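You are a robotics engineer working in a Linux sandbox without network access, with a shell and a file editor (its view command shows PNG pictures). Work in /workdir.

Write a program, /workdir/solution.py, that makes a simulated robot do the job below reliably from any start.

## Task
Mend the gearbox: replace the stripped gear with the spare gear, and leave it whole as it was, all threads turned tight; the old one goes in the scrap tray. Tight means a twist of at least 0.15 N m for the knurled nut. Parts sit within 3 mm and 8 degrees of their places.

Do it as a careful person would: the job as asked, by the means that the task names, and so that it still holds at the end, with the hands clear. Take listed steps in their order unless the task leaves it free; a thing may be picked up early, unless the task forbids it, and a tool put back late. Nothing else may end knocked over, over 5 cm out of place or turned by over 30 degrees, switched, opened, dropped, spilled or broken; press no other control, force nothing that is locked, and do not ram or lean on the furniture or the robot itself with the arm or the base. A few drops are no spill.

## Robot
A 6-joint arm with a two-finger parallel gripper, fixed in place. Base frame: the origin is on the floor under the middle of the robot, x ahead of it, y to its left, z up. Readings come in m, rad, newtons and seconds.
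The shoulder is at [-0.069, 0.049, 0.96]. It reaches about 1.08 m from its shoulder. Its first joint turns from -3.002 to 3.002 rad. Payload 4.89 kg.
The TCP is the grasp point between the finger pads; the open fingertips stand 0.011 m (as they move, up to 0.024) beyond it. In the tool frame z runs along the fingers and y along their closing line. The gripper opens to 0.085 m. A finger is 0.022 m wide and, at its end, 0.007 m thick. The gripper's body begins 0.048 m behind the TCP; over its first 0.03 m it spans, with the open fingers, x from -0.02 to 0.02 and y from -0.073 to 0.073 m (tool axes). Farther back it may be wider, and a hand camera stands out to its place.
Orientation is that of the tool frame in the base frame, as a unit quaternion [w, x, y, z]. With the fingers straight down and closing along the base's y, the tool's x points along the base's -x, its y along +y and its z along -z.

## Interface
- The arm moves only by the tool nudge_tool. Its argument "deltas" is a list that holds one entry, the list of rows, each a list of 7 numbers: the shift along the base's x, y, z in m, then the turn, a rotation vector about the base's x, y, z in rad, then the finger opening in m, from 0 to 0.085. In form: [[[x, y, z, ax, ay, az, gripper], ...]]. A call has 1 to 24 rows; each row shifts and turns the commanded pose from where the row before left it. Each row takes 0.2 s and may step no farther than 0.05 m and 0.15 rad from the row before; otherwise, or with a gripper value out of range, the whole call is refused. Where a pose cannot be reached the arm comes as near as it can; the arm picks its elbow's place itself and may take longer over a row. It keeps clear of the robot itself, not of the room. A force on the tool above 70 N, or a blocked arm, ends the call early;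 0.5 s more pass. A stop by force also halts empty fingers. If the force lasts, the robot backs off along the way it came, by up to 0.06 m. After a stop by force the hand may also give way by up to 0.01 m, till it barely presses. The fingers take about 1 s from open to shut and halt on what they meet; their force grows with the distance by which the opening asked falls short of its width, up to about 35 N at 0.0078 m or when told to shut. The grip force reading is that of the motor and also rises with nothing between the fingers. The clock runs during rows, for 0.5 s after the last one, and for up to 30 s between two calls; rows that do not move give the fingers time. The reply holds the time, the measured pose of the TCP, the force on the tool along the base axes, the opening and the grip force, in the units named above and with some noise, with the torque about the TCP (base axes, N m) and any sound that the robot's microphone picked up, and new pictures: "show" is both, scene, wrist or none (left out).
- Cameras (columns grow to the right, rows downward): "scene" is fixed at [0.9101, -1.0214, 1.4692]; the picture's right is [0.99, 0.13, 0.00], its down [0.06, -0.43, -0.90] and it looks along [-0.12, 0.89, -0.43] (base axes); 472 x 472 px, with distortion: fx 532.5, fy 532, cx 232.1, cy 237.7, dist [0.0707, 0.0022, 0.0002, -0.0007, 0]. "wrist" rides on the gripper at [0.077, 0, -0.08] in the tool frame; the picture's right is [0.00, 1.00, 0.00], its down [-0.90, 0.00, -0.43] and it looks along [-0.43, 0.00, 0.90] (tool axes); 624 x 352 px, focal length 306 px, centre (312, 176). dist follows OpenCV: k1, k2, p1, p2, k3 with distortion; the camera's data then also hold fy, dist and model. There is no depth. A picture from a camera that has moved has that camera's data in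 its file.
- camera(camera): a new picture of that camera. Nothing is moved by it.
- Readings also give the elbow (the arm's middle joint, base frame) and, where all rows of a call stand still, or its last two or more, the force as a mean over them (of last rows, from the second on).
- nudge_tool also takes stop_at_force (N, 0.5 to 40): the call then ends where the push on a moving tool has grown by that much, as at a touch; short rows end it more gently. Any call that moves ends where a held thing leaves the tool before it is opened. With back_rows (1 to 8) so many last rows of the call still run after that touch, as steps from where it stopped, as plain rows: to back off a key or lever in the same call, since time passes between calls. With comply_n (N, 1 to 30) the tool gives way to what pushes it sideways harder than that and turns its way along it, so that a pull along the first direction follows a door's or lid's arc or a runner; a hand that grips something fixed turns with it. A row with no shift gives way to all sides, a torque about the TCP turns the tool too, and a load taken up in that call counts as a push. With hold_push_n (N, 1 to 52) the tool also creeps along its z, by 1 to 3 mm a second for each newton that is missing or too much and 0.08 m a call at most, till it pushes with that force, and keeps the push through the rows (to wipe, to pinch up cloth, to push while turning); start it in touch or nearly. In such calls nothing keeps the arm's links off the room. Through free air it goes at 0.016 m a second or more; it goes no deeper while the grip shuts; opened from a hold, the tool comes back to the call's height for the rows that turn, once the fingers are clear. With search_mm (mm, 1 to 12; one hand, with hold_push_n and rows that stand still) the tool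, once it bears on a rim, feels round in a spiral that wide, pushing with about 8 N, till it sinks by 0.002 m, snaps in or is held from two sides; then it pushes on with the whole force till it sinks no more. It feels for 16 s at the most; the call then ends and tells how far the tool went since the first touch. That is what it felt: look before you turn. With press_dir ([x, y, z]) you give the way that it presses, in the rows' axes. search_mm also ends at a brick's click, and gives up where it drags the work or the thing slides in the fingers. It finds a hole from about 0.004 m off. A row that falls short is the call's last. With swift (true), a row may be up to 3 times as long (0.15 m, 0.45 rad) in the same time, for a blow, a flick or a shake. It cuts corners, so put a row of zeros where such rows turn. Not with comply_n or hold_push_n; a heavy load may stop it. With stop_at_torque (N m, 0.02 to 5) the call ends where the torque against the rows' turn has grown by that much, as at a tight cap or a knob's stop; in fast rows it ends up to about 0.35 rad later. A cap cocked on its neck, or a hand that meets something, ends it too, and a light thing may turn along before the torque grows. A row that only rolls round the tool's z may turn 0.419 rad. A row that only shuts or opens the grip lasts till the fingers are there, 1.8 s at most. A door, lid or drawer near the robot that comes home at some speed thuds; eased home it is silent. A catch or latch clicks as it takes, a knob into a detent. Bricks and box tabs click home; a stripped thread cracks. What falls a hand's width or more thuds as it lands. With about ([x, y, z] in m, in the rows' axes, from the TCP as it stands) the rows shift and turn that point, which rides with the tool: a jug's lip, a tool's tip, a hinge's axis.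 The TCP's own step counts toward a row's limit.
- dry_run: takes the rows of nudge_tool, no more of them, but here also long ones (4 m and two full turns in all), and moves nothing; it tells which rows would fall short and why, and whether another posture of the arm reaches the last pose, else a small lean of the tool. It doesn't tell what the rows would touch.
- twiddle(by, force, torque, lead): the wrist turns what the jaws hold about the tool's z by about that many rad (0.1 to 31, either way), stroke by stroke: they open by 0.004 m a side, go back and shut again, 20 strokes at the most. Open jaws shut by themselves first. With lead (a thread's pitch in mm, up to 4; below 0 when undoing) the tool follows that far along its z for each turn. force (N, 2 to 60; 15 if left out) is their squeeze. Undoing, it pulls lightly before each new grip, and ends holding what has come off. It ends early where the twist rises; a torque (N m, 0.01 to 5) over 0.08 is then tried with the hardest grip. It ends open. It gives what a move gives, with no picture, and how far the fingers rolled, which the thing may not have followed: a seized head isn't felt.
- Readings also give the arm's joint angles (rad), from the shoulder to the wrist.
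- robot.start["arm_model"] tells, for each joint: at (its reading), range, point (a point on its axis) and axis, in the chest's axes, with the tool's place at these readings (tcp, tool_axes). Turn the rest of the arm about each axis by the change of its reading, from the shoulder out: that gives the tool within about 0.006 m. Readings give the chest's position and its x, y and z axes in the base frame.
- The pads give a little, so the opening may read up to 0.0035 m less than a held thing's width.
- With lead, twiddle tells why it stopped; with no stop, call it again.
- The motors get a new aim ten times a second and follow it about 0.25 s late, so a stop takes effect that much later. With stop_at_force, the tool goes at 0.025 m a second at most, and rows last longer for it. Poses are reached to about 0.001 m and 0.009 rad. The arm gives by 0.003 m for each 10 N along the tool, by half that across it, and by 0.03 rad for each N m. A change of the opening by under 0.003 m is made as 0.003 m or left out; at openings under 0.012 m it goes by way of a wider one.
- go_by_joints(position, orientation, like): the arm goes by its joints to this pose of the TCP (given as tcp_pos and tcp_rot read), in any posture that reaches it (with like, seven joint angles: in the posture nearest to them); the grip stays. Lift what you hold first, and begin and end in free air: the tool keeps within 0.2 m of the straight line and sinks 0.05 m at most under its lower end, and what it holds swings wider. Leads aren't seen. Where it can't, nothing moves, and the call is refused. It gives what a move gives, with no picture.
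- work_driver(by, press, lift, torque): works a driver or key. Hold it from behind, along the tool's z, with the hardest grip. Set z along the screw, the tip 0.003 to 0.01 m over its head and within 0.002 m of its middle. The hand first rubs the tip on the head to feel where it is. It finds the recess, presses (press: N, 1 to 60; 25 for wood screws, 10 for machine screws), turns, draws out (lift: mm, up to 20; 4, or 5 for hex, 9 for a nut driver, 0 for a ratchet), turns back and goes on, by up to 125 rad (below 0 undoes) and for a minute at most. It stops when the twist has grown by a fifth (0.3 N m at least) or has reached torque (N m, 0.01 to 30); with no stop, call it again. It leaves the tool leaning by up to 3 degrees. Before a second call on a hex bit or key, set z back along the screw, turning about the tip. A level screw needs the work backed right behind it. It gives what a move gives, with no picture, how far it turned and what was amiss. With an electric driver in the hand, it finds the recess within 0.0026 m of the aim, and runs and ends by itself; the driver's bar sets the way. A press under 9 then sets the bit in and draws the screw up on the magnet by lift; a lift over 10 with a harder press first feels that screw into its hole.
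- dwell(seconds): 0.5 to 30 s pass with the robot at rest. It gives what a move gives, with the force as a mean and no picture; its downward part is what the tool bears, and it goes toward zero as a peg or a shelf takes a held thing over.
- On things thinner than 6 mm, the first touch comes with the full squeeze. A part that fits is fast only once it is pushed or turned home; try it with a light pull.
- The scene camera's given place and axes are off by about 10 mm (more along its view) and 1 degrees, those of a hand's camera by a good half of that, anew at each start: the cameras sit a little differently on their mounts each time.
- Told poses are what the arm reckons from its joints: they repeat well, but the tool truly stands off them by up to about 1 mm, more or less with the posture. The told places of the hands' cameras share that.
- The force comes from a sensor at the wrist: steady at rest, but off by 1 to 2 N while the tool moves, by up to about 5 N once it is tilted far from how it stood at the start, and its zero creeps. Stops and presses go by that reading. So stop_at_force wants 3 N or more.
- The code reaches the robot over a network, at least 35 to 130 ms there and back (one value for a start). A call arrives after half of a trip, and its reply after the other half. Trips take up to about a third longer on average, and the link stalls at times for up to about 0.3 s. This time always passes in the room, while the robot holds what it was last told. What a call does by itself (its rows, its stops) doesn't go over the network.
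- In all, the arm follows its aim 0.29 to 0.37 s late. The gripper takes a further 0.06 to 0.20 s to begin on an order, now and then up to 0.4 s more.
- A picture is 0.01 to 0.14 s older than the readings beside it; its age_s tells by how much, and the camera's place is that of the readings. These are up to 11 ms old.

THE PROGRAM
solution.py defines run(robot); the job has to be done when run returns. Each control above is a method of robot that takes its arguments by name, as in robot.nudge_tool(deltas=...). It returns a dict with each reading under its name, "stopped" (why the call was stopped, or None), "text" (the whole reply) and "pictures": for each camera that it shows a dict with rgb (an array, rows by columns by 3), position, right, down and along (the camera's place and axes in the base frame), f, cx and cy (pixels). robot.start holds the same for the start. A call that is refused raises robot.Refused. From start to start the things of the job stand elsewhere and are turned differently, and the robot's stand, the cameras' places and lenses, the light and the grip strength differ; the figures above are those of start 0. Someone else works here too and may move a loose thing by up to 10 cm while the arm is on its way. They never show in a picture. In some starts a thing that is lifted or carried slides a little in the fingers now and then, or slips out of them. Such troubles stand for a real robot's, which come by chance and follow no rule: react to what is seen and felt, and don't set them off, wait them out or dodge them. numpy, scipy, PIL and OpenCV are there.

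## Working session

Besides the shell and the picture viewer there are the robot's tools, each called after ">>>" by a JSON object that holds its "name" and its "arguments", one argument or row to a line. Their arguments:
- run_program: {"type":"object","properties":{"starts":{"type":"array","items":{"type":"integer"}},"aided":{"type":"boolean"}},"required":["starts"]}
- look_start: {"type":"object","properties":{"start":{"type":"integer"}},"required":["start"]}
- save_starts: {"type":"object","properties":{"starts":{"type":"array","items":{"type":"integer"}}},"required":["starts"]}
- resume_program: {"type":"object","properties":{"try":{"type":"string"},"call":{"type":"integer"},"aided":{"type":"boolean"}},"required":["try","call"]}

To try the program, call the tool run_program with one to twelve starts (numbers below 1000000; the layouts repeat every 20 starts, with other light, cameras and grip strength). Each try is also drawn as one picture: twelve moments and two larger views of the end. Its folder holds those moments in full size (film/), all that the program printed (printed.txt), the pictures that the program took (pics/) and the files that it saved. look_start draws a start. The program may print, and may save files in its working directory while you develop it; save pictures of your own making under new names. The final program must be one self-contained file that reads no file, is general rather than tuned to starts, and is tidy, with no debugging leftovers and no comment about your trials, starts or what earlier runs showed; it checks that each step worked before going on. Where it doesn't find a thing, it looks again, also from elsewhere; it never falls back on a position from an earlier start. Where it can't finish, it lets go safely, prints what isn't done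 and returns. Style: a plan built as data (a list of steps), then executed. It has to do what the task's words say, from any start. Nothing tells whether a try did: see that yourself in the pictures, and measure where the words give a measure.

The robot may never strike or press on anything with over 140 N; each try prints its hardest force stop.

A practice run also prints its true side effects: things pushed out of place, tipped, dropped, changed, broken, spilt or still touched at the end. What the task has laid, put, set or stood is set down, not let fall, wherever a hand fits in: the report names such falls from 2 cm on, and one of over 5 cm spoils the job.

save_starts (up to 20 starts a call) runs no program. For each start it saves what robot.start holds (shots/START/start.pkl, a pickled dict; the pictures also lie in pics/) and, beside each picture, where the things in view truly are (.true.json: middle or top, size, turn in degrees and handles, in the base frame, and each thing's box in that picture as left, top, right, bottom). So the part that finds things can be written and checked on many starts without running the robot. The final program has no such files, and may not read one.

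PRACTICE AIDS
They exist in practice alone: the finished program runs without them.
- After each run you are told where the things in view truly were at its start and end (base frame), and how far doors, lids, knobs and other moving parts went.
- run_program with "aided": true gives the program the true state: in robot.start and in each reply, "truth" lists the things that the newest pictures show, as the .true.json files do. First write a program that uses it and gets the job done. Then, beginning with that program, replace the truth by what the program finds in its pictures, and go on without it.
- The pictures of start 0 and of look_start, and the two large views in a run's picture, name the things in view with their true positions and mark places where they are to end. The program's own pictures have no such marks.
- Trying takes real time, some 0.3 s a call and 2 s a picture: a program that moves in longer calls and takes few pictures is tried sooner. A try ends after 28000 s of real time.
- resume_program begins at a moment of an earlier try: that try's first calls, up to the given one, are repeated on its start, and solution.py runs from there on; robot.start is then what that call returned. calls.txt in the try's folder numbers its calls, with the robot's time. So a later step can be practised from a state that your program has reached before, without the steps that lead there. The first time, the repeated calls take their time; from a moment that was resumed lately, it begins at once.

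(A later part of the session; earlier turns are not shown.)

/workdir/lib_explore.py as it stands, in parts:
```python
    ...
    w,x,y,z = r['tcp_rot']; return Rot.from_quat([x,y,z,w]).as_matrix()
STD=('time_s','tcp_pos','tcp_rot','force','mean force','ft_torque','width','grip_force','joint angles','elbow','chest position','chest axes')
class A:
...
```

View /workdir/tmp/s.png

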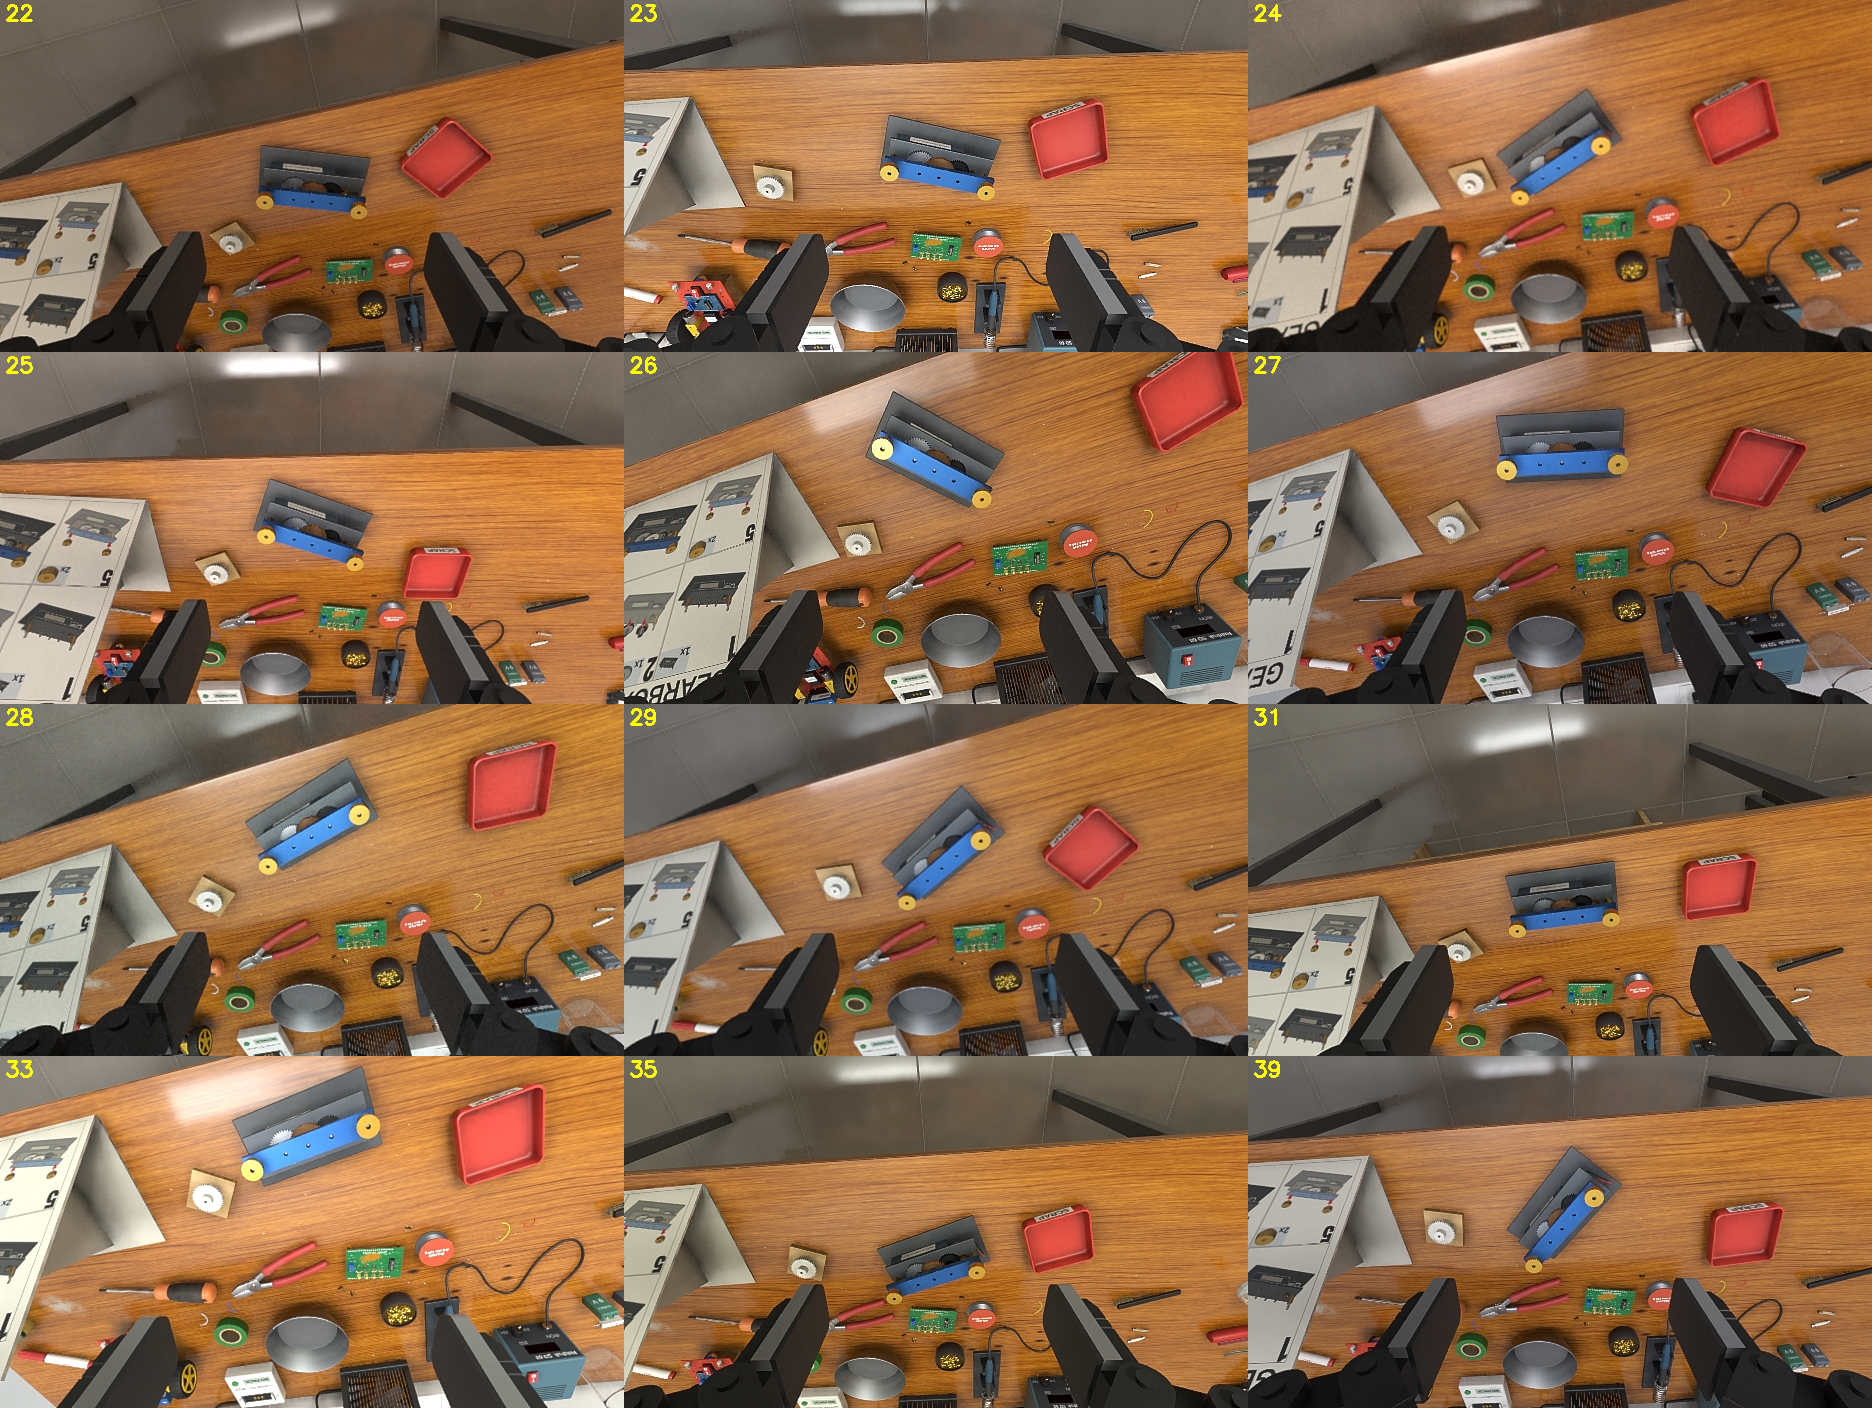

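```bash
mkdir -p /workdir/old && cd /workdir && cp src/a_vision.py old/a_vision_v1.py && cat > src/a_vision.py <<'EOF'
"""Mend the gearbox: swap its stripped gear for the spare and screw it together again."""
import math
from dataclasses import dataclass, field

import cv2
import numpy as np
from scipy.optimize import least_squares
from scipy.spatial.transform import Rotation

UP = np.array([0.0, 0.0, 1.0])
PI = math.pi


# ---------------------------------------------------------------------------- poses

def turn(yaw, pitch=0.0, roll=0.0):
    """Rotation matrix: roll about x, then pitch about y, then yaw about z."""
    return Rotation.from_euler('xyz', [roll, pitch, yaw]).as_matrix()


def heading(angle):
    return np.array([math.cos(angle), math.sin(angle), 0.0])


def wrap(angle, period=2 * PI):
    return (angle + period / 2) % period - period / 2


def apart(a, b):
    """Distance between two points as seen from above."""
    return math.hypot(a[0] - b[0], a[1] - b[1])


def at_height(point, z):
    return np.array([point[0], point[1], z], float)


@dataclass
class Pose:
    p: np.ndarray
    R: np.ndarray

    def __call__(self, points):
        return np.asarray(points, float) @ self.R.T + self.p

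    def __matmul__(self, other):
        return Pose(self(other.p), self.R @ other.R)

    def inverse(self):
        return Pose(-self.R.T @ self.p, self.R.T)

    def moved(self, shift):
        return Pose(self.p + shift, self.R)

    def changed(self, six):
        """This pose shifted along and turned about its own axes."""
        return self @ Pose(np.array(six[:3], float), Rotation.from_rotvec(six[3:6]).as_matrix())

    @property
    def yaw(self):
        return math.atan2(-self.R[0, 1], self.R[1, 1])

    @property
    def tilt(self):
        return math.acos(np.clip(self.R[2, 2], -1, 1))


def level(p, yaw=0.0):
    return Pose(np.array(p, float), turn(yaw))


# --------------------------------------------------------------------------- shapes

# Weights of red, green and blue that rise across one kind of edge; ANY takes any change.
ANY, TO_LIGHT, TO_WOOD = (0, 0, 0), (0.4, 0.4, 0.2), (1.0, 0, -0.8)
TO_BLUE, FROM_BLUE, FROM_RED = (-0.7, 0, 0.7), (0.7, 0, -0.7), (-0.5, 1.0, -0.5)

# A point on an edge: the edge's direction, the faces that meet there, and how it looks.
EDGE = np.dtype([('at', float, 3), ('along', float, 3), ('face', float, 3), ('side', float, 3),
                 ('colour', float, 3), ('weight', float), ('bore', bool)])


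def edge(at, along, face, side, colour, weight=1.0, bore=False):
    points = np.zeros(len(at), EDGE)
    for name, value in zip(EDGE.names, (at, along, face, side, colour, weight, bore)):
        points[name] = value
    return points


def ring(x, z, radius, face, colour, weight=1.0, bore=False):
    angles = np.linspace(0, 2 * PI, int(np.clip(radius / 0.0003, 16, 48)), endpoint=False)
    out = np.column_stack([np.cos(angles), np.sin(angles), 0 * angles])
    return edge([x, 0, z] + radius * out, np.cross(UP, out), face * UP, out, colour, weight, bore)


class Solid:
    """A box, or an upright cylinder, in a thing's frame."""

    def __init__(self, low, high, colour=ANY, weight=1.0, round=False):
        self.middle, self.half = np.add(high, low) / 2, np.abs(np.subtract(high, low)) / 2
        self.colour, self.weight, self.round = colour, weight, round

    def hides(self, points, eye, swell):
        """Which points it hides from the eye, if it is larger by swell all round."""
        start, half = points - self.middle, self.half + swell
        way = eye - points + 1e-9
        ends = np.stack([(-half - start) / way, (half - start) / way])
        enters, leaves = ends.min(0).max(-1), ends.max(0).min(-1)
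        if self.round:
            a, b = (way[..., :2] ** 2).sum(-1), (way * start)[..., :2].sum(-1)
            root = np.sqrt(np.maximum(b * b - a * ((start[..., :2] ** 2).sum(-1) - half[0] ** 2), 0))
            enters, leaves = np.maximum(enters, (-b - root) / a), np.minimum(leaves, (root - b) / a)
        return np.maximum(enters, 0) < np.minimum(leaves, 1)

    def edges(self, eye):
        parts, axes = [], np.eye(3)
        if self.round:
            (x, _, z), (radius, _, half) = self.middle, self.half
            parts = [ring(x, z + face * half, radius, face, self.colour, self.weight) for face in (1, -1)]
            towards = math.atan2(eye[1], eye[0] - x)
            spread = math.acos(radius / max(apart(eye, self.middle), radius))
            for out in (heading(towards - spread), heading(towards + spread)):
                at = self.middle + radius * out + np.outer(np.linspace(-0.7, 0.7, 5), half * UP)
                forth = np.cross(UP, out)
                parts.append(edge(at, UP, out + forth, out - forth, self.colour, self.weight))
            return np.concatenate(parts)
        for along, first, second in ((0, 2, 1), (1, 2, 0), (2, 0, 1)):
            run = np.linspace(-0.86, 0.86, int(np.clip(self.half[along] / 0.002, 1, 24)))
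            for face in (axes[first], -axes[first]):
                for side in (axes[second], -axes[second]):
                    at = self.middle + self.half * (face + side + np.outer(run, axes[along]))
                    parts.append(edge(at, axes[along], face, side, self.colour, self.weight))
        return np.concatenate(parts)


def slab(length, width, foot, top, colour=ANY, weight=1.0):
    return Solid([-length / 2, -width / 2, foot], [length / 2, width / 2, top], colour, weight)


def rod(radius, foot, top, x=0.0, colour=ANY, weight=1.0):
    return Solid([x - radius, -radius, foot], [x + radius, radius, top], colour, weight, round=True)


@dataclass
class Shape:
    """What a thing looks like. Its frame has its origin in the middle of its underside."""
    solids: list
    bores: list = field(default_factory=list)

    def outline(self, eye):
        """The points of its edges that show from the eye."""
        points = np.concatenate([solid.edges(eye) for solid in self.solids if solid.weight] + self.bores)
        face, side = (((eye - points['at']) * points[name]).sum(1) > 0 for name in ('face', 'side'))
        points['colour'][face & side & ~points['bore']] = ANY
        shown = face | (side & ~points['bore'])
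        for solid in self.solids:
            shown &= ~solid.hides(points['at'], eye, -0.0002)
        return points[shown]


def tip_length(opening):
    """How far the fingertips stand beyond the TCP."""
    return math.sqrt(0.057 ** 2 - (opening / 2 - 0.0063) ** 2) - 0.033


def fingers(opening):
    """The two fingers and their links, in the tool frame."""
    tip, inner, solids = tip_length(opening), opening / 2, []
    for way in (1, -1):
        solids += [Solid([-0.011, way * (inner + 0.0015), tip - 0.039], [0.011, way * (inner + 0.009), tip]),
                   Solid([-0.018, way * (inner + 0.0015), tip - 0.09], [0.018, way * (inner + 0.04), tip - 0.039])]
    return solids


# ------------------------------------------------------------------------- pictures

class View:
    """A picture with its camera; screens lists the (pose, solids) that stand in its way."""

    def __init__(self, picture, mount=(0,) * 6, screens=(), gain=1.0):
        self.rgb = np.asarray(picture['rgb'], np.float32) * np.float32(gain)
        axes = np.column_stack([picture['right'], picture['down'], picture['along']])
        self.told = Pose(np.array(picture['position'], float), Rotation.from_matrix(axes).as_matrix())
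        self.focus = np.array([picture['f'], picture.get('fy', picture['f'])])
        self.centre = np.array([picture['cx'], picture['cy']]) - 0.5
        self.size = np.array(self.rgb.shape[1::-1])
        self.screens = list(screens)
        self.set_mount(mount)

    def set_mount(self, mount):
        """mount is the camera's offset from its told place."""
        self.camera = self.told.changed(mount)

    def project(self, points):
        local = (points - self.camera.p) @ self.camera.R
        return local[..., :2] / np.maximum(local[..., 2:], 1e-4) * self.focus + self.centre

    def in_sight(self, points, margin=3):
        pixels = self.project(points)
        seen = ((pixels >= margin) & (pixels <= self.size - 1 - margin)).all(-1)
        for pose, solids in self.screens:
            local = pose.inverse()
            for solid in solids:
                seen &= ~solid.hides(local(points), local(self.camera.p), 0.001)
        return seen

    def colours(self, pixels):
        """Colours at a 2-d array of pixel places."""
        u, v = (np.clip(pixels[..., i], -9, 9999).astype(np.float32) for i in (0, 1))
        return cv2.remap(self.rgb, u, v, cv2.INTER_CUBIC, borderMode=cv2.BORDER_REPLICATE)

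    def outline(self, shape, pose):
        """A thing's edge points in sight, their pixels, and the way out across them."""
        points = shape.outline(pose.inverse()(self.camera.p))
        points = points[self.in_sight(pose(points['at']))]
        pixels = self.project(pose(points['at']))
        way_out = np.where(points['bore'][:, None], 0, points['face']) + points['side']
        along, out = (self.project(pose(points['at'] + 1e-4 * way)) - pixels for way in (points['along'], way_out))
        across = along[:, ::-1] * [1, -1] / np.maximum(np.linalg.norm(along, axis=1, keepdims=True), 1e-9)
        return points, pixels, across * np.sign((across * out).sum(1, keepdims=True))


def trace(view, shape, pose, span):
    """Looks for each edge point within span pixels of where the pose puts it."""
    points, pixels, across = view.outline(shape, pose)
    if not len(points):
        return points, pixels, across
    steps = np.arange(-span - 0.75, span + 0.76, 0.25)
    rgb = view.colours(pixels[:, None] + steps[None, :, None] * across[:, None])
    change, steps = rgb[:, 4:] - rgb[:, :-4], steps[2:-2]
    rise = np.where(points['colour'].any(1, keepdims=True), (change * points['colour'][:, None]).sum(2),
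                    np.linalg.norm(change, axis=2) / 1.7)
    peak = (rise[:, 1:-1] >= rise[:, :-2]) & (rise[:, 1:-1] >= rise[:, 2:])
    merit = np.where(peak, rise[:, 1:-1], 0) * np.exp(-0.5 * (steps[1:-1] / span) ** 2)
    best, rows = merit.argmax(1) + 1, np.arange(len(pixels))
    before, top, after = (rise[rows, best + i] for i in (-1, 0, 1))
    offset = steps[best] + 0.125 * (after - before) / np.maximum(2 * top - before - after, 1e-6)
    good = (merit.max(1) > 0) & (top > 4)
    points['weight'] *= np.clip(top / 15, 0, 1) * good
    return points, pixels + np.where(good, offset, 0)[:, None] * across, across


def fit(views, shape, pose_of, loose, spans=(3, 2, 1.5), mount_of=None):
    """Finds the numbers x with which the shape at pose_of(x) lies on the pictures' edges.

    loose tells how far each number may be expected from zero. Gives x, the share of the
    outline that agrees with the pictures, and the same share for the bores.
    """
    loose = np.array(loose, float)

    def misses(x):
        pose, parts = pose_of(x), []
        for view, (points, pixels, across) in zip(views, found):
            if mount_of:
                view.set_mount(mount_of(x))
            parts.append(((view.project(pose(points['at'])) - pixels) * across).sum(1))
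        return np.concatenate(parts)

    x = np.zeros(len(loose))
    for span in spans:
        found = [trace(view, shape, pose_of(x), span) for view in views]
        points = np.concatenate([entry[0] for entry in found])
        x = least_squares(lambda x: np.concatenate([misses(x) * points['weight'], 0.5 * x / loose]), x,
                          x_scale=loose, loss='cauchy', f_scale=span / 4, max_nfev=10).x
    agrees = (np.abs(misses(x)) < 0.9) & (points['weight'] > 0)
    outline, bores = (agrees[kind].sum() / max(kind.sum(), least)
                      for kind, least in ((~points['bore'], 40), (points['bore'], 10)))
    return x, outline, bores
EOF
cat > dev.py <<'EOF'
import pickle,glob,sys,os,time
exec(open('/workdir/src/a_vision.py').read())
np.set_printoptions(precision=2,suppress=True,linewidth=200)
def load(d): return pickle.load(open(f'/workdir/runs/{d}/log.pkl','rb'))
def tcp_of(l):
    w,x,y,z=l['rot']; return Pose(np.array(l['pos']),Rotation.from_quat([x,y,z,w]).as_matrix())
def view_of(l,mount,gain=1.0): return View(l['pic'],mount,[(tcp_of(l),fingers(l['width']))],gain)
def draw(view,items,scale=2,mask=False,text=''):
    im=cv2.resize(np.clip(view.rgb,0,255).astype(np.uint8)[:,:,::-1],None,fx=scale,fy=scale,interpolation=cv2.INTER_CUBIC).copy()
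    for shape,pose in items:
        pts,px,ac=view.outline(shape,pose)
        for p,q in zip(pts,px):
            cv2.circle(im,tuple(np.round(((q+0.5)*scale-0.5)*16).astype(int)),12,(0,0,255) if p['bore'] else (0,255,0) if p['colour'].any() else (255,255,0),-1,cv2.LINE_AA,4)
    if mask:
        u,v=np.meshgrid(np.arange(624),np.arange(352)); d=np.stack([(u-view.centre[0])/view.focus[0],(v-view.centre[1])/view.focus[1],1+0*u],-1)
        m=cv2.resize(view.in_sight(view.camera(d*0.3),0).astype(np.uint8),None,fx=scale,fy=scale,interpolation=0)
        im[cv2.morphologyEx(m,cv2.MORPH_GRADIENT,np.ones((2,2)))>0]=(255,0,255)
    cv2.putText(im,text,(5,20),0,0.6,(0,255,255),2)
    return im
def sheet(ims,cols=2,name='s'):
    h=max(i.shape[0] for i in ims); w=max(i.shape[1] for i in ims)
    ims=[np.pad(i,((0,h-i.shape[0]),(0,w-i.shape[1]),(0,0))) for i in ims]
    while len(ims)%cols: ims.append(ims[0]*0)
    cv2.imwrite(f'/workdir/tmp/{name}.png',np.vstack([np.hstack(ims[k:k+cols]) for k in range(0,len(ims),cols)]))
EOF
cat > t4.py <<'EOF'
exec(open('dev.py').read())
p,yaw,M=pickle.load(open('tmp/cal0.pkl','rb'))
L=load('009_start0')
def bare(x):
    return Shape([slab(0.17+x[0],0.096+x[1],0,0.006+x[2],TO_WOOD),slab(0.16+x[3],0.05+x[4],0.034+x[5],0.038+x[6]),slab(0.12,0.045,0.006,0.034,weight=0)]+[rod(0.0025+x[7],0.061,0.078+x[8],s*0.066) for s in(1,-1)]+[rod(0.005,0.038,0.061,s*0.066,weight=0) for s in (1,-1)]+[rod(0.0195,0.038,0.05,s*0.027,weight=0) for s in (1,-1)])
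G=level(p,math.radians(-66))
ims=[draw(view_of(L[i],M),[(bare(np.zeros(9)),G)],1.5,True,L[i]['tag']) for i in (15,16,17,18,19,8)]
sheet(ims)
EOF
python t4.py
```

```text
(no output)
```

View /workdir/tmp/s.png

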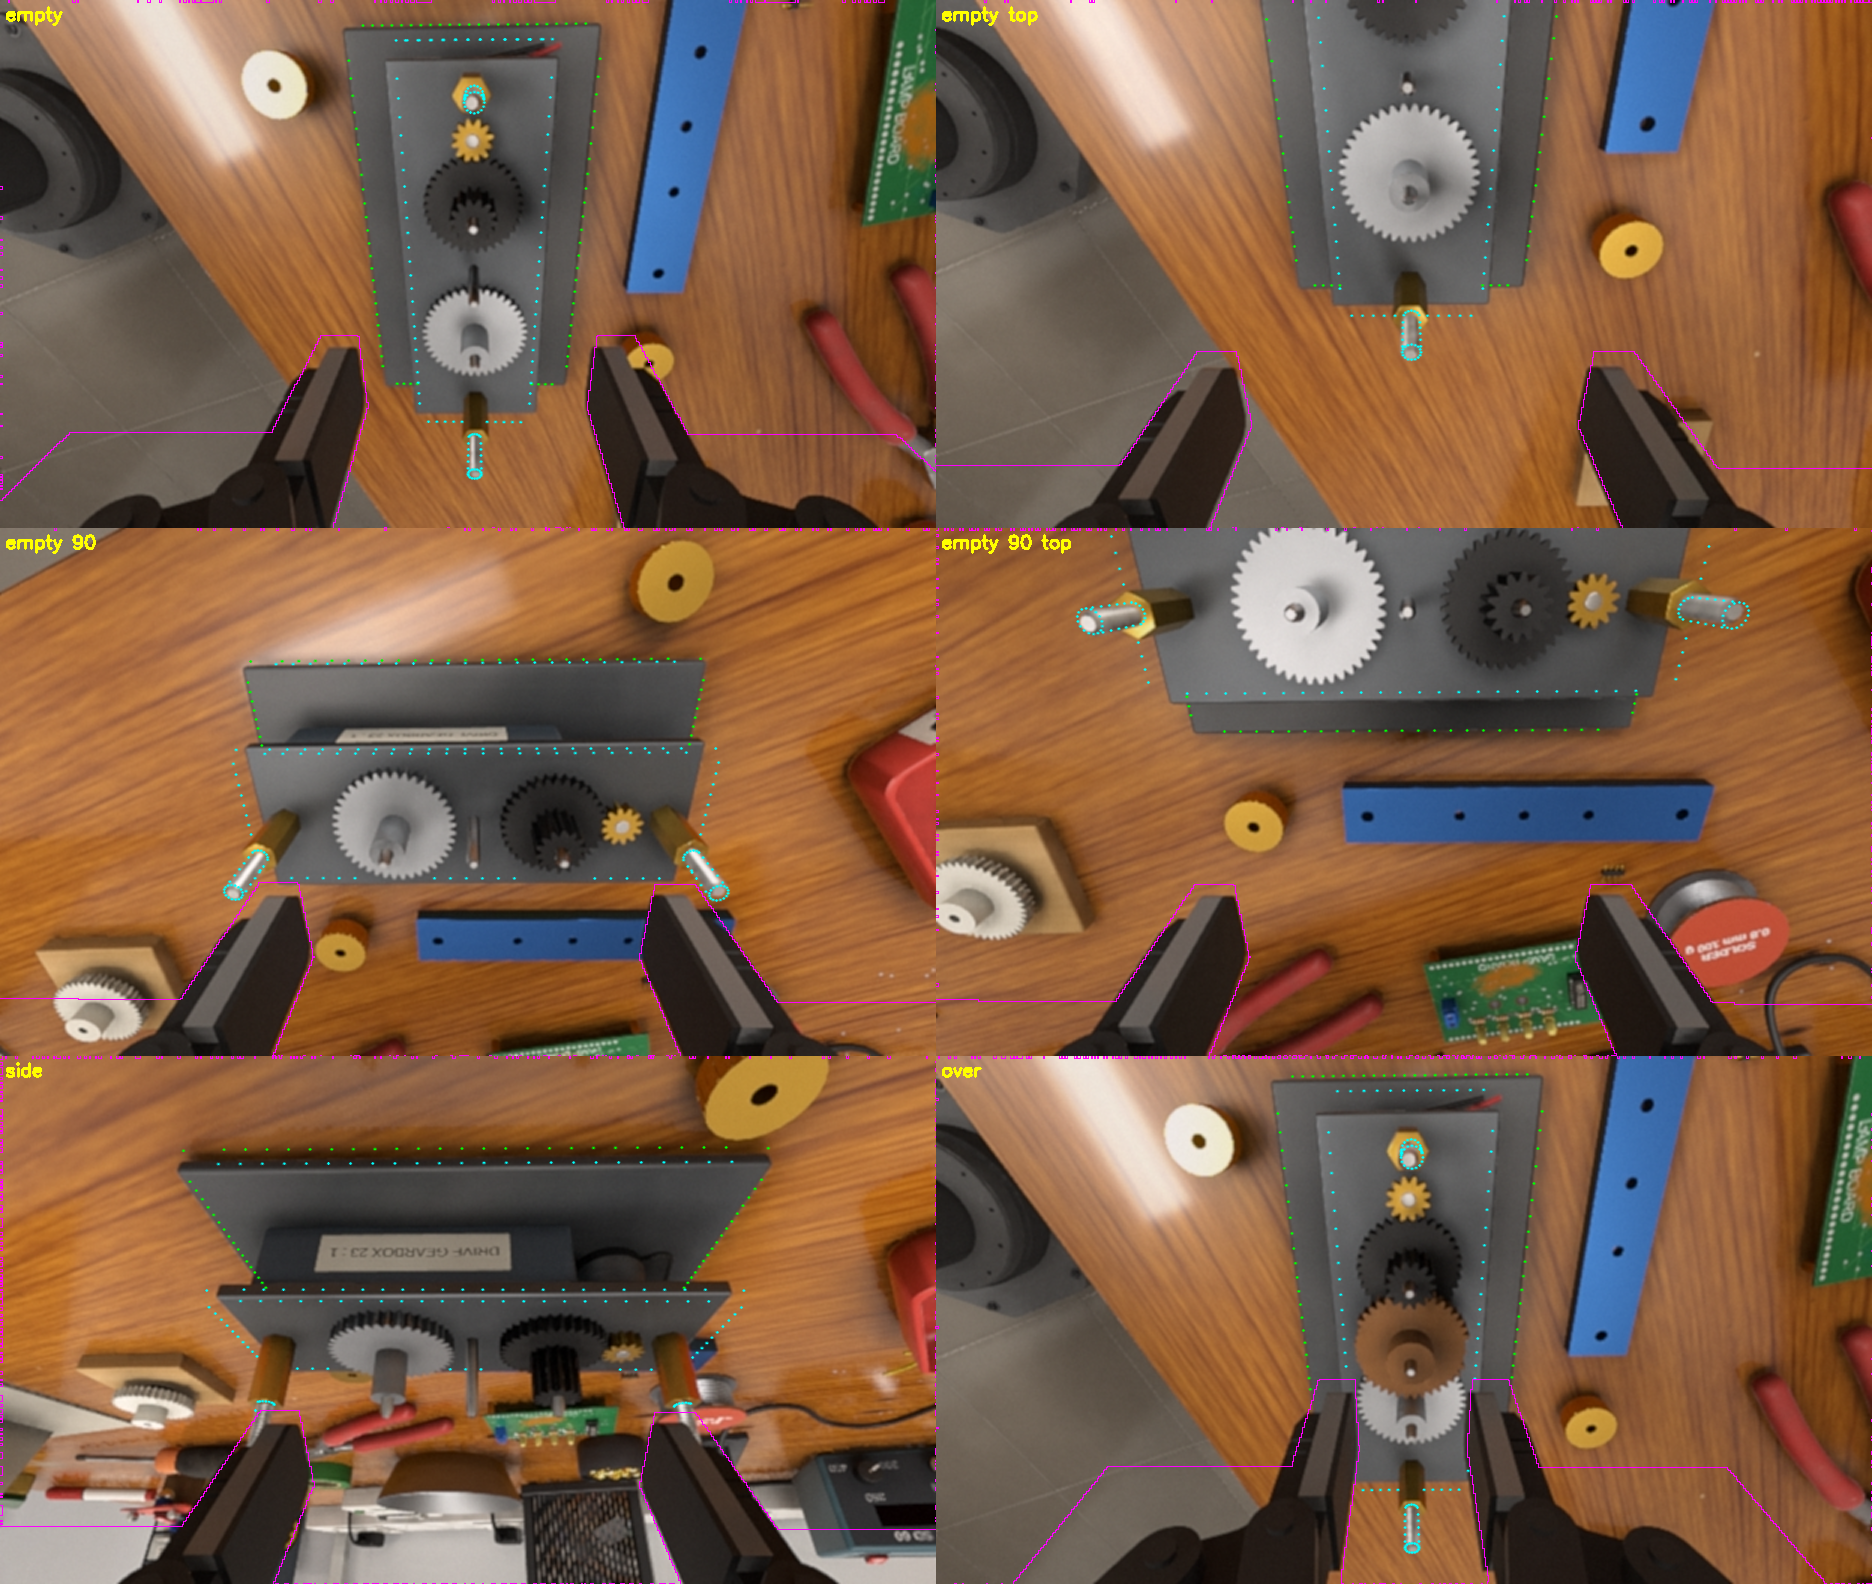

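```bash
cd /workdir && cat > t5.py <<'EOF'
exec(open('dev.py').read())
p,yaw,M=pickle.load(open('tmp/cal0.pkl','rb'))
L=load('009_start0')
def fit_dims(views,make,x0,pose0,M0,loose_dims,spans=(3,2,1.5,1.5),mount_free=True):
    x=np.array(x0,float); G=pose0; M=np.array(M0); n=len(x)
    for span in spans:
        sh=make(x); A=[];b=[];w=[]
        for v in views:
            v.set_mount(M); pts,px,ac=trace(v,sh,G,span)
            eye=G.inverse()(v.camera.p)
            def allpts(s): return np.concatenate([so.edges(eye) for so in s.solids if so.weight]+s.bores)
            ap=allpts(sh); idx=[np.argmin(np.linalg.norm(ap['at']-q,axis=1)) for q in pts['at']]
            r0=((v.project(G(pts['at']))-px)*ac).sum(1); J=[]
            for k in range(n):
                y=x.copy(); y[k]+=1e-7; aq=allpts(make(y))
                J.append((((v.project(G(aq['at'][idx]))-px)*ac).sum(1)-r0)/1e-7 if len(aq)==len(ap) else r0*0)
            for k in (0,1,2,5):
                d=np.zeros(6); d[k]=1e-6; J.append((((v.project(G.changed(d)(pts['at']))-px)*ac).sum(1)-r0)/1e-6)
            for k in range(6):
                d=np.zeros(6); d[k]=1e-6; v.set_mount(M+d); J.append((((v.project(G(pts['at']))-px)*ac).sum(1)-r0)/1e-6)
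            v.set_mount(M)
            A.append(np.array(J).T); b.append(r0); w.append(pts['weight'])
        A=np.vstack(A); b=np.concatenate(b); w=np.concatenate(w)
        loose=np.array(list(loose_dims)+[.003,.003,.001,.02]+([.002]*3+[.01]*3 if mount_free else [1e-7]*6))
        d=least_squares(lambda d:np.concatenate([(A@d+b)*w,0.5*d/loose]),np.zeros(len(loose)),x_scale=loose,loss='cauchy',f_scale=span/4).x
        x+=d[:n]; G=G.changed([*d[n:n+3],0,0,d[n+3]]); M=M+d[n+4:]
    r=(A@d+b)[w>0]
    print('dims',x*1000,'pose',G.p*1000,math.degrees(G.yaw),'M',M*1000,'med',np.median(np.abs(r)))
    return x,G,M
def bare(x):
    return Shape([slab(x[0],x[1],x[9],x[2],TO_WOOD),slab(x[3],x[4],x[5],x[6]),slab(0.12,0.045,0.006,0.034,weight=0)]+[rod(x[7],0.061,x[8],s*x[10]) for s in(1,-1)]+[rod(0.005,0.038,0.061,s*0.066,weight=0) for s in (1,-1)]+[rod(0.0195,0.038,0.05,s*0.027,weight=0) for s in (1,-1)])
if __name__=='__main__':
    G=level(p,math.radians(-66))
    V=[view_of(L[i],M) for i in (3,4,5,6,7,8,15,16,17,18,19)]
    x,G,M=fit_dims(V,bare,[.1701,.0961,.004,.1501,.0561,.035,.038,.0025,.078,0,.066],G,M,[.002]*8+[.0005,.001,.001])
    pickle.dump((G.p,G.yaw,M),open('tmp/cal0b.pkl','wb'))
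    ims=[draw(view_of(L[i],M),[(bare(x),G)],3,False,L[i]['tag'])[:800,500:1400] for i in (15,17,18,19)]
    sheet(ims)
EOF
python t5.py
```

```text
dims [169.4   95.18   6.4  148.44  54.18  33.78  37.2    2.3   76.51   1.3   65.24] pose [731.31 441.35 747.16] -65.69531703479947 M [ -0.15  -5.26   4.36 -11.5  -10.94   6.32] med 0.33673762143250235
```

View /workdir/tmp/s.png

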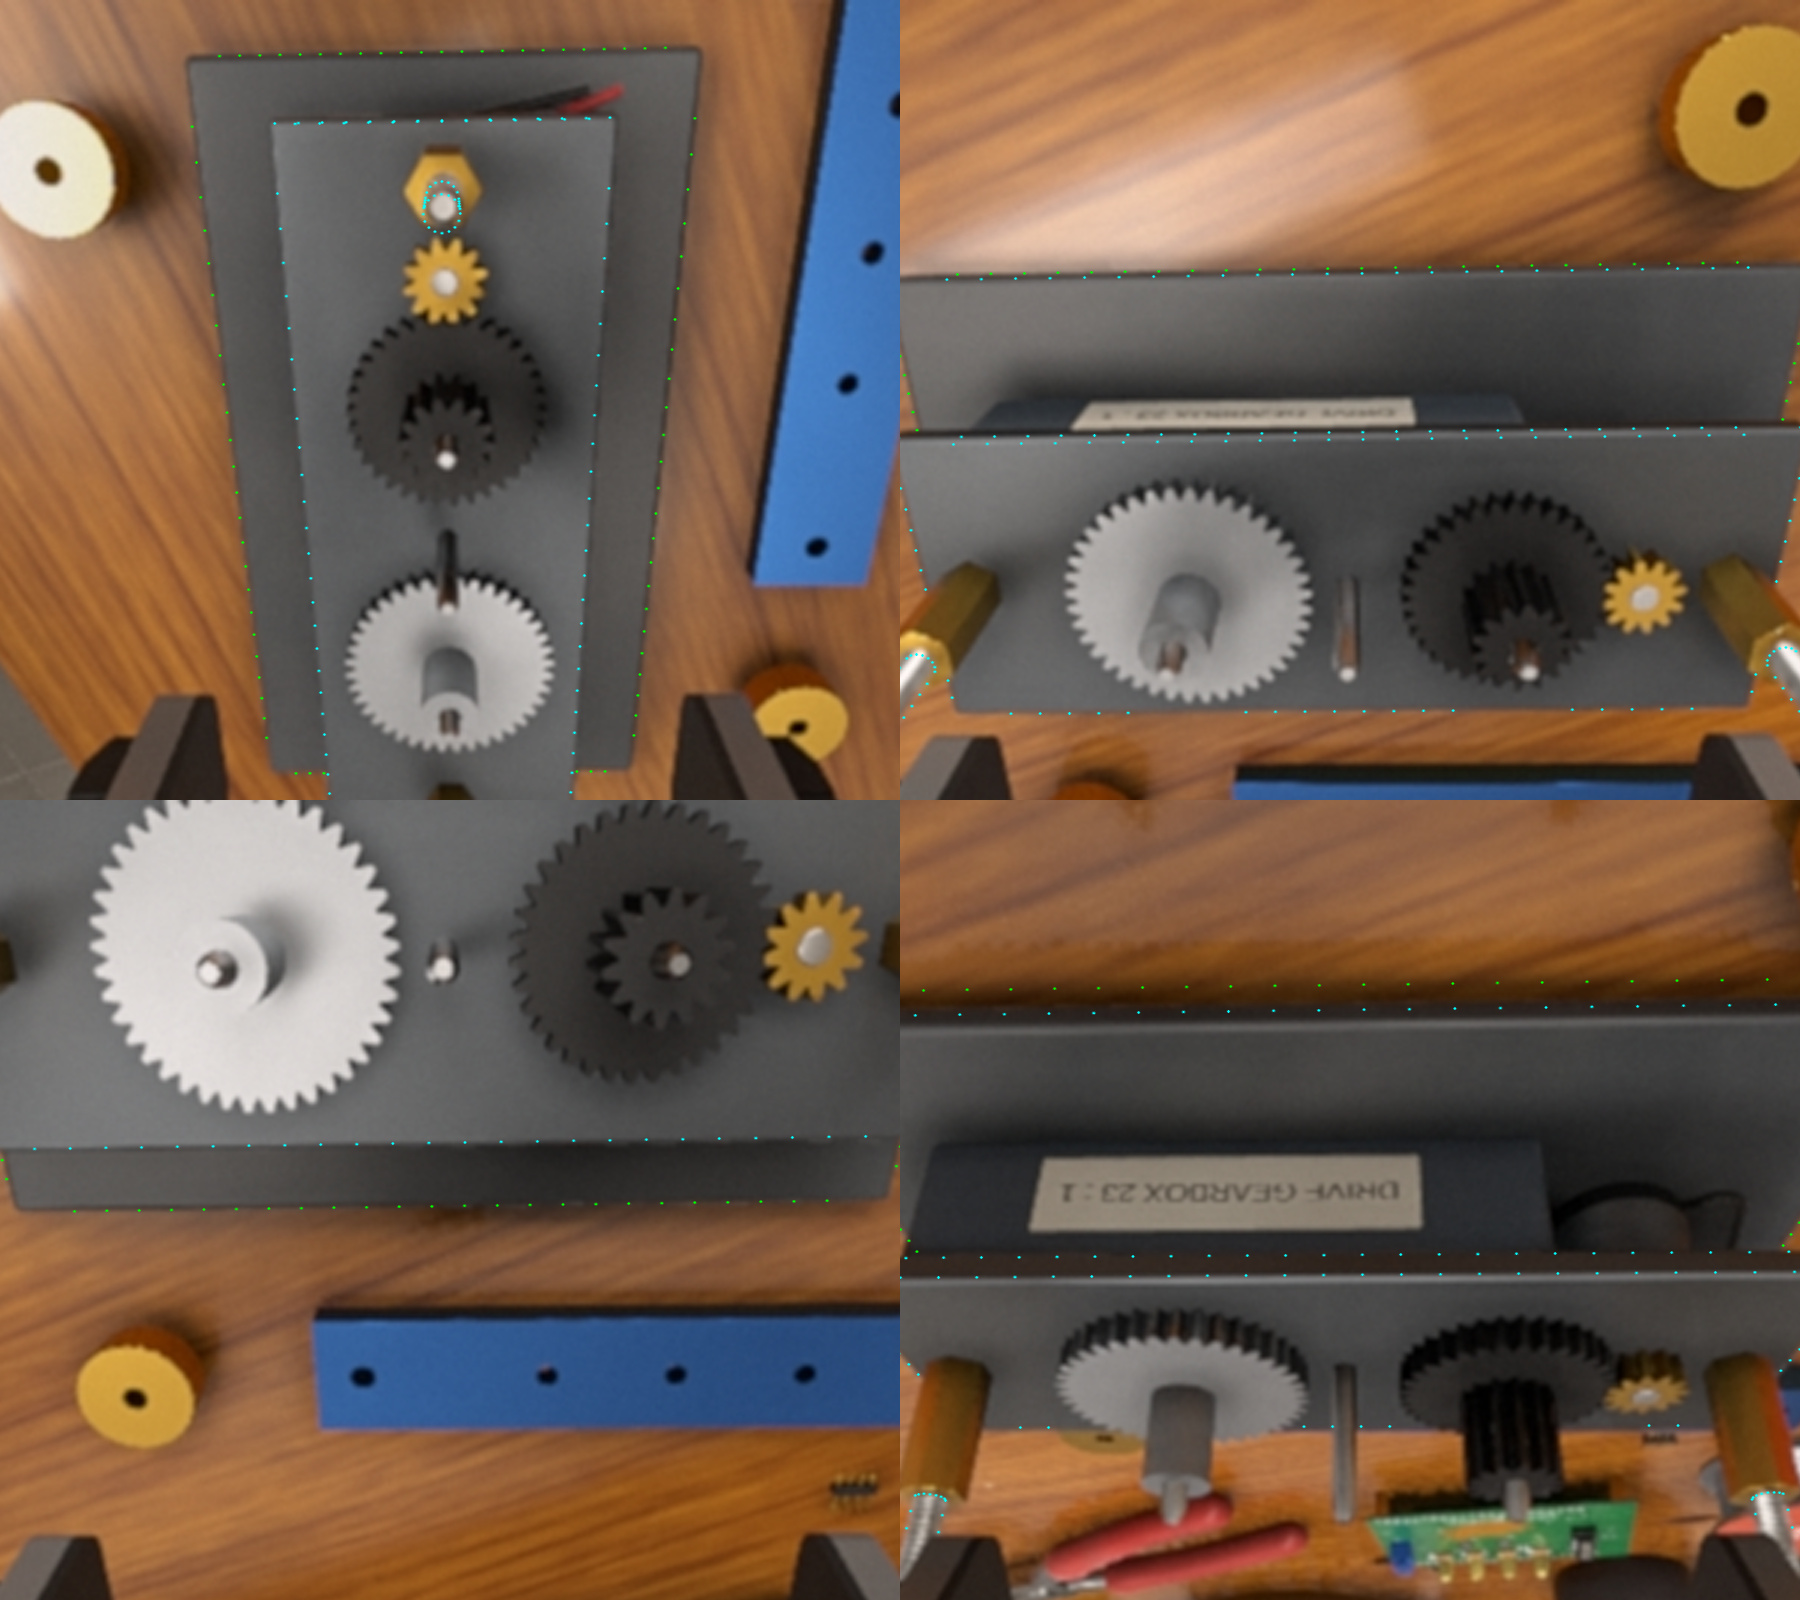

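```bash
cd /workdir && cat > t6.py <<'EOF'
src=open('t5.py').read().split("if __name__")[0]; exec(src)
G=level(p,math.radians(-66))
V=[view_of(L[i],M) for i in (3,4,5,6,7,8,15,16,17,18,19)]
for t in (0.003,0.004,0.005):
    x,G1,M1=fit_dims(V,bare,[.1701,.0961,t,.1501,.0551,.035,.038,.0023,.078,0,.066],G,M,[.0001,.0001,.002,.002,.002,.002,.0001,.001,.0001,.0001,.00002],spans=(8,6,4,3,2,1.5,1.5))
pickle.dump((G1.p,G1.yaw,M1),open('tmp/cal0b.pkl','wb'))
ims=[draw(view_of(L[i],M1),[(bare(x),G1)],2,False,L[i]['tag'])[:650,100:1100] for i in (15,17,18,19)]
sheet(ims)
EOF
python t6.py
```

```text
dims [170.11  95.59   7.56 149.62  55.2   37.47  37.64   1.6   78.85   3.98  65.93] pose [731.18 441.14 749.09] -65.68447385107201 M [ -0.23  -3.15   0.66  -7.8  -11.3    5.76] med 0.36688068349785885
dims [170.12  95.6    7.55 149.65  55.2   37.45  37.63   1.59  78.85   3.96  65.93] pose [731.19 441.13 749.1 ] -65.68820095753748 M [ -0.27  -3.16   0.63  -7.93 -11.14   5.81] med 0.36535169715972604
dims [170.14  95.6    7.56 149.65  55.21  37.46  37.64   1.6   78.84   3.97  65.96] pose [731.18 441.14 749.08] -65.68605520859144 M [ -0.25  -3.17   0.64  -7.93 -11.27   5.78] med 0.3696471618540277
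```

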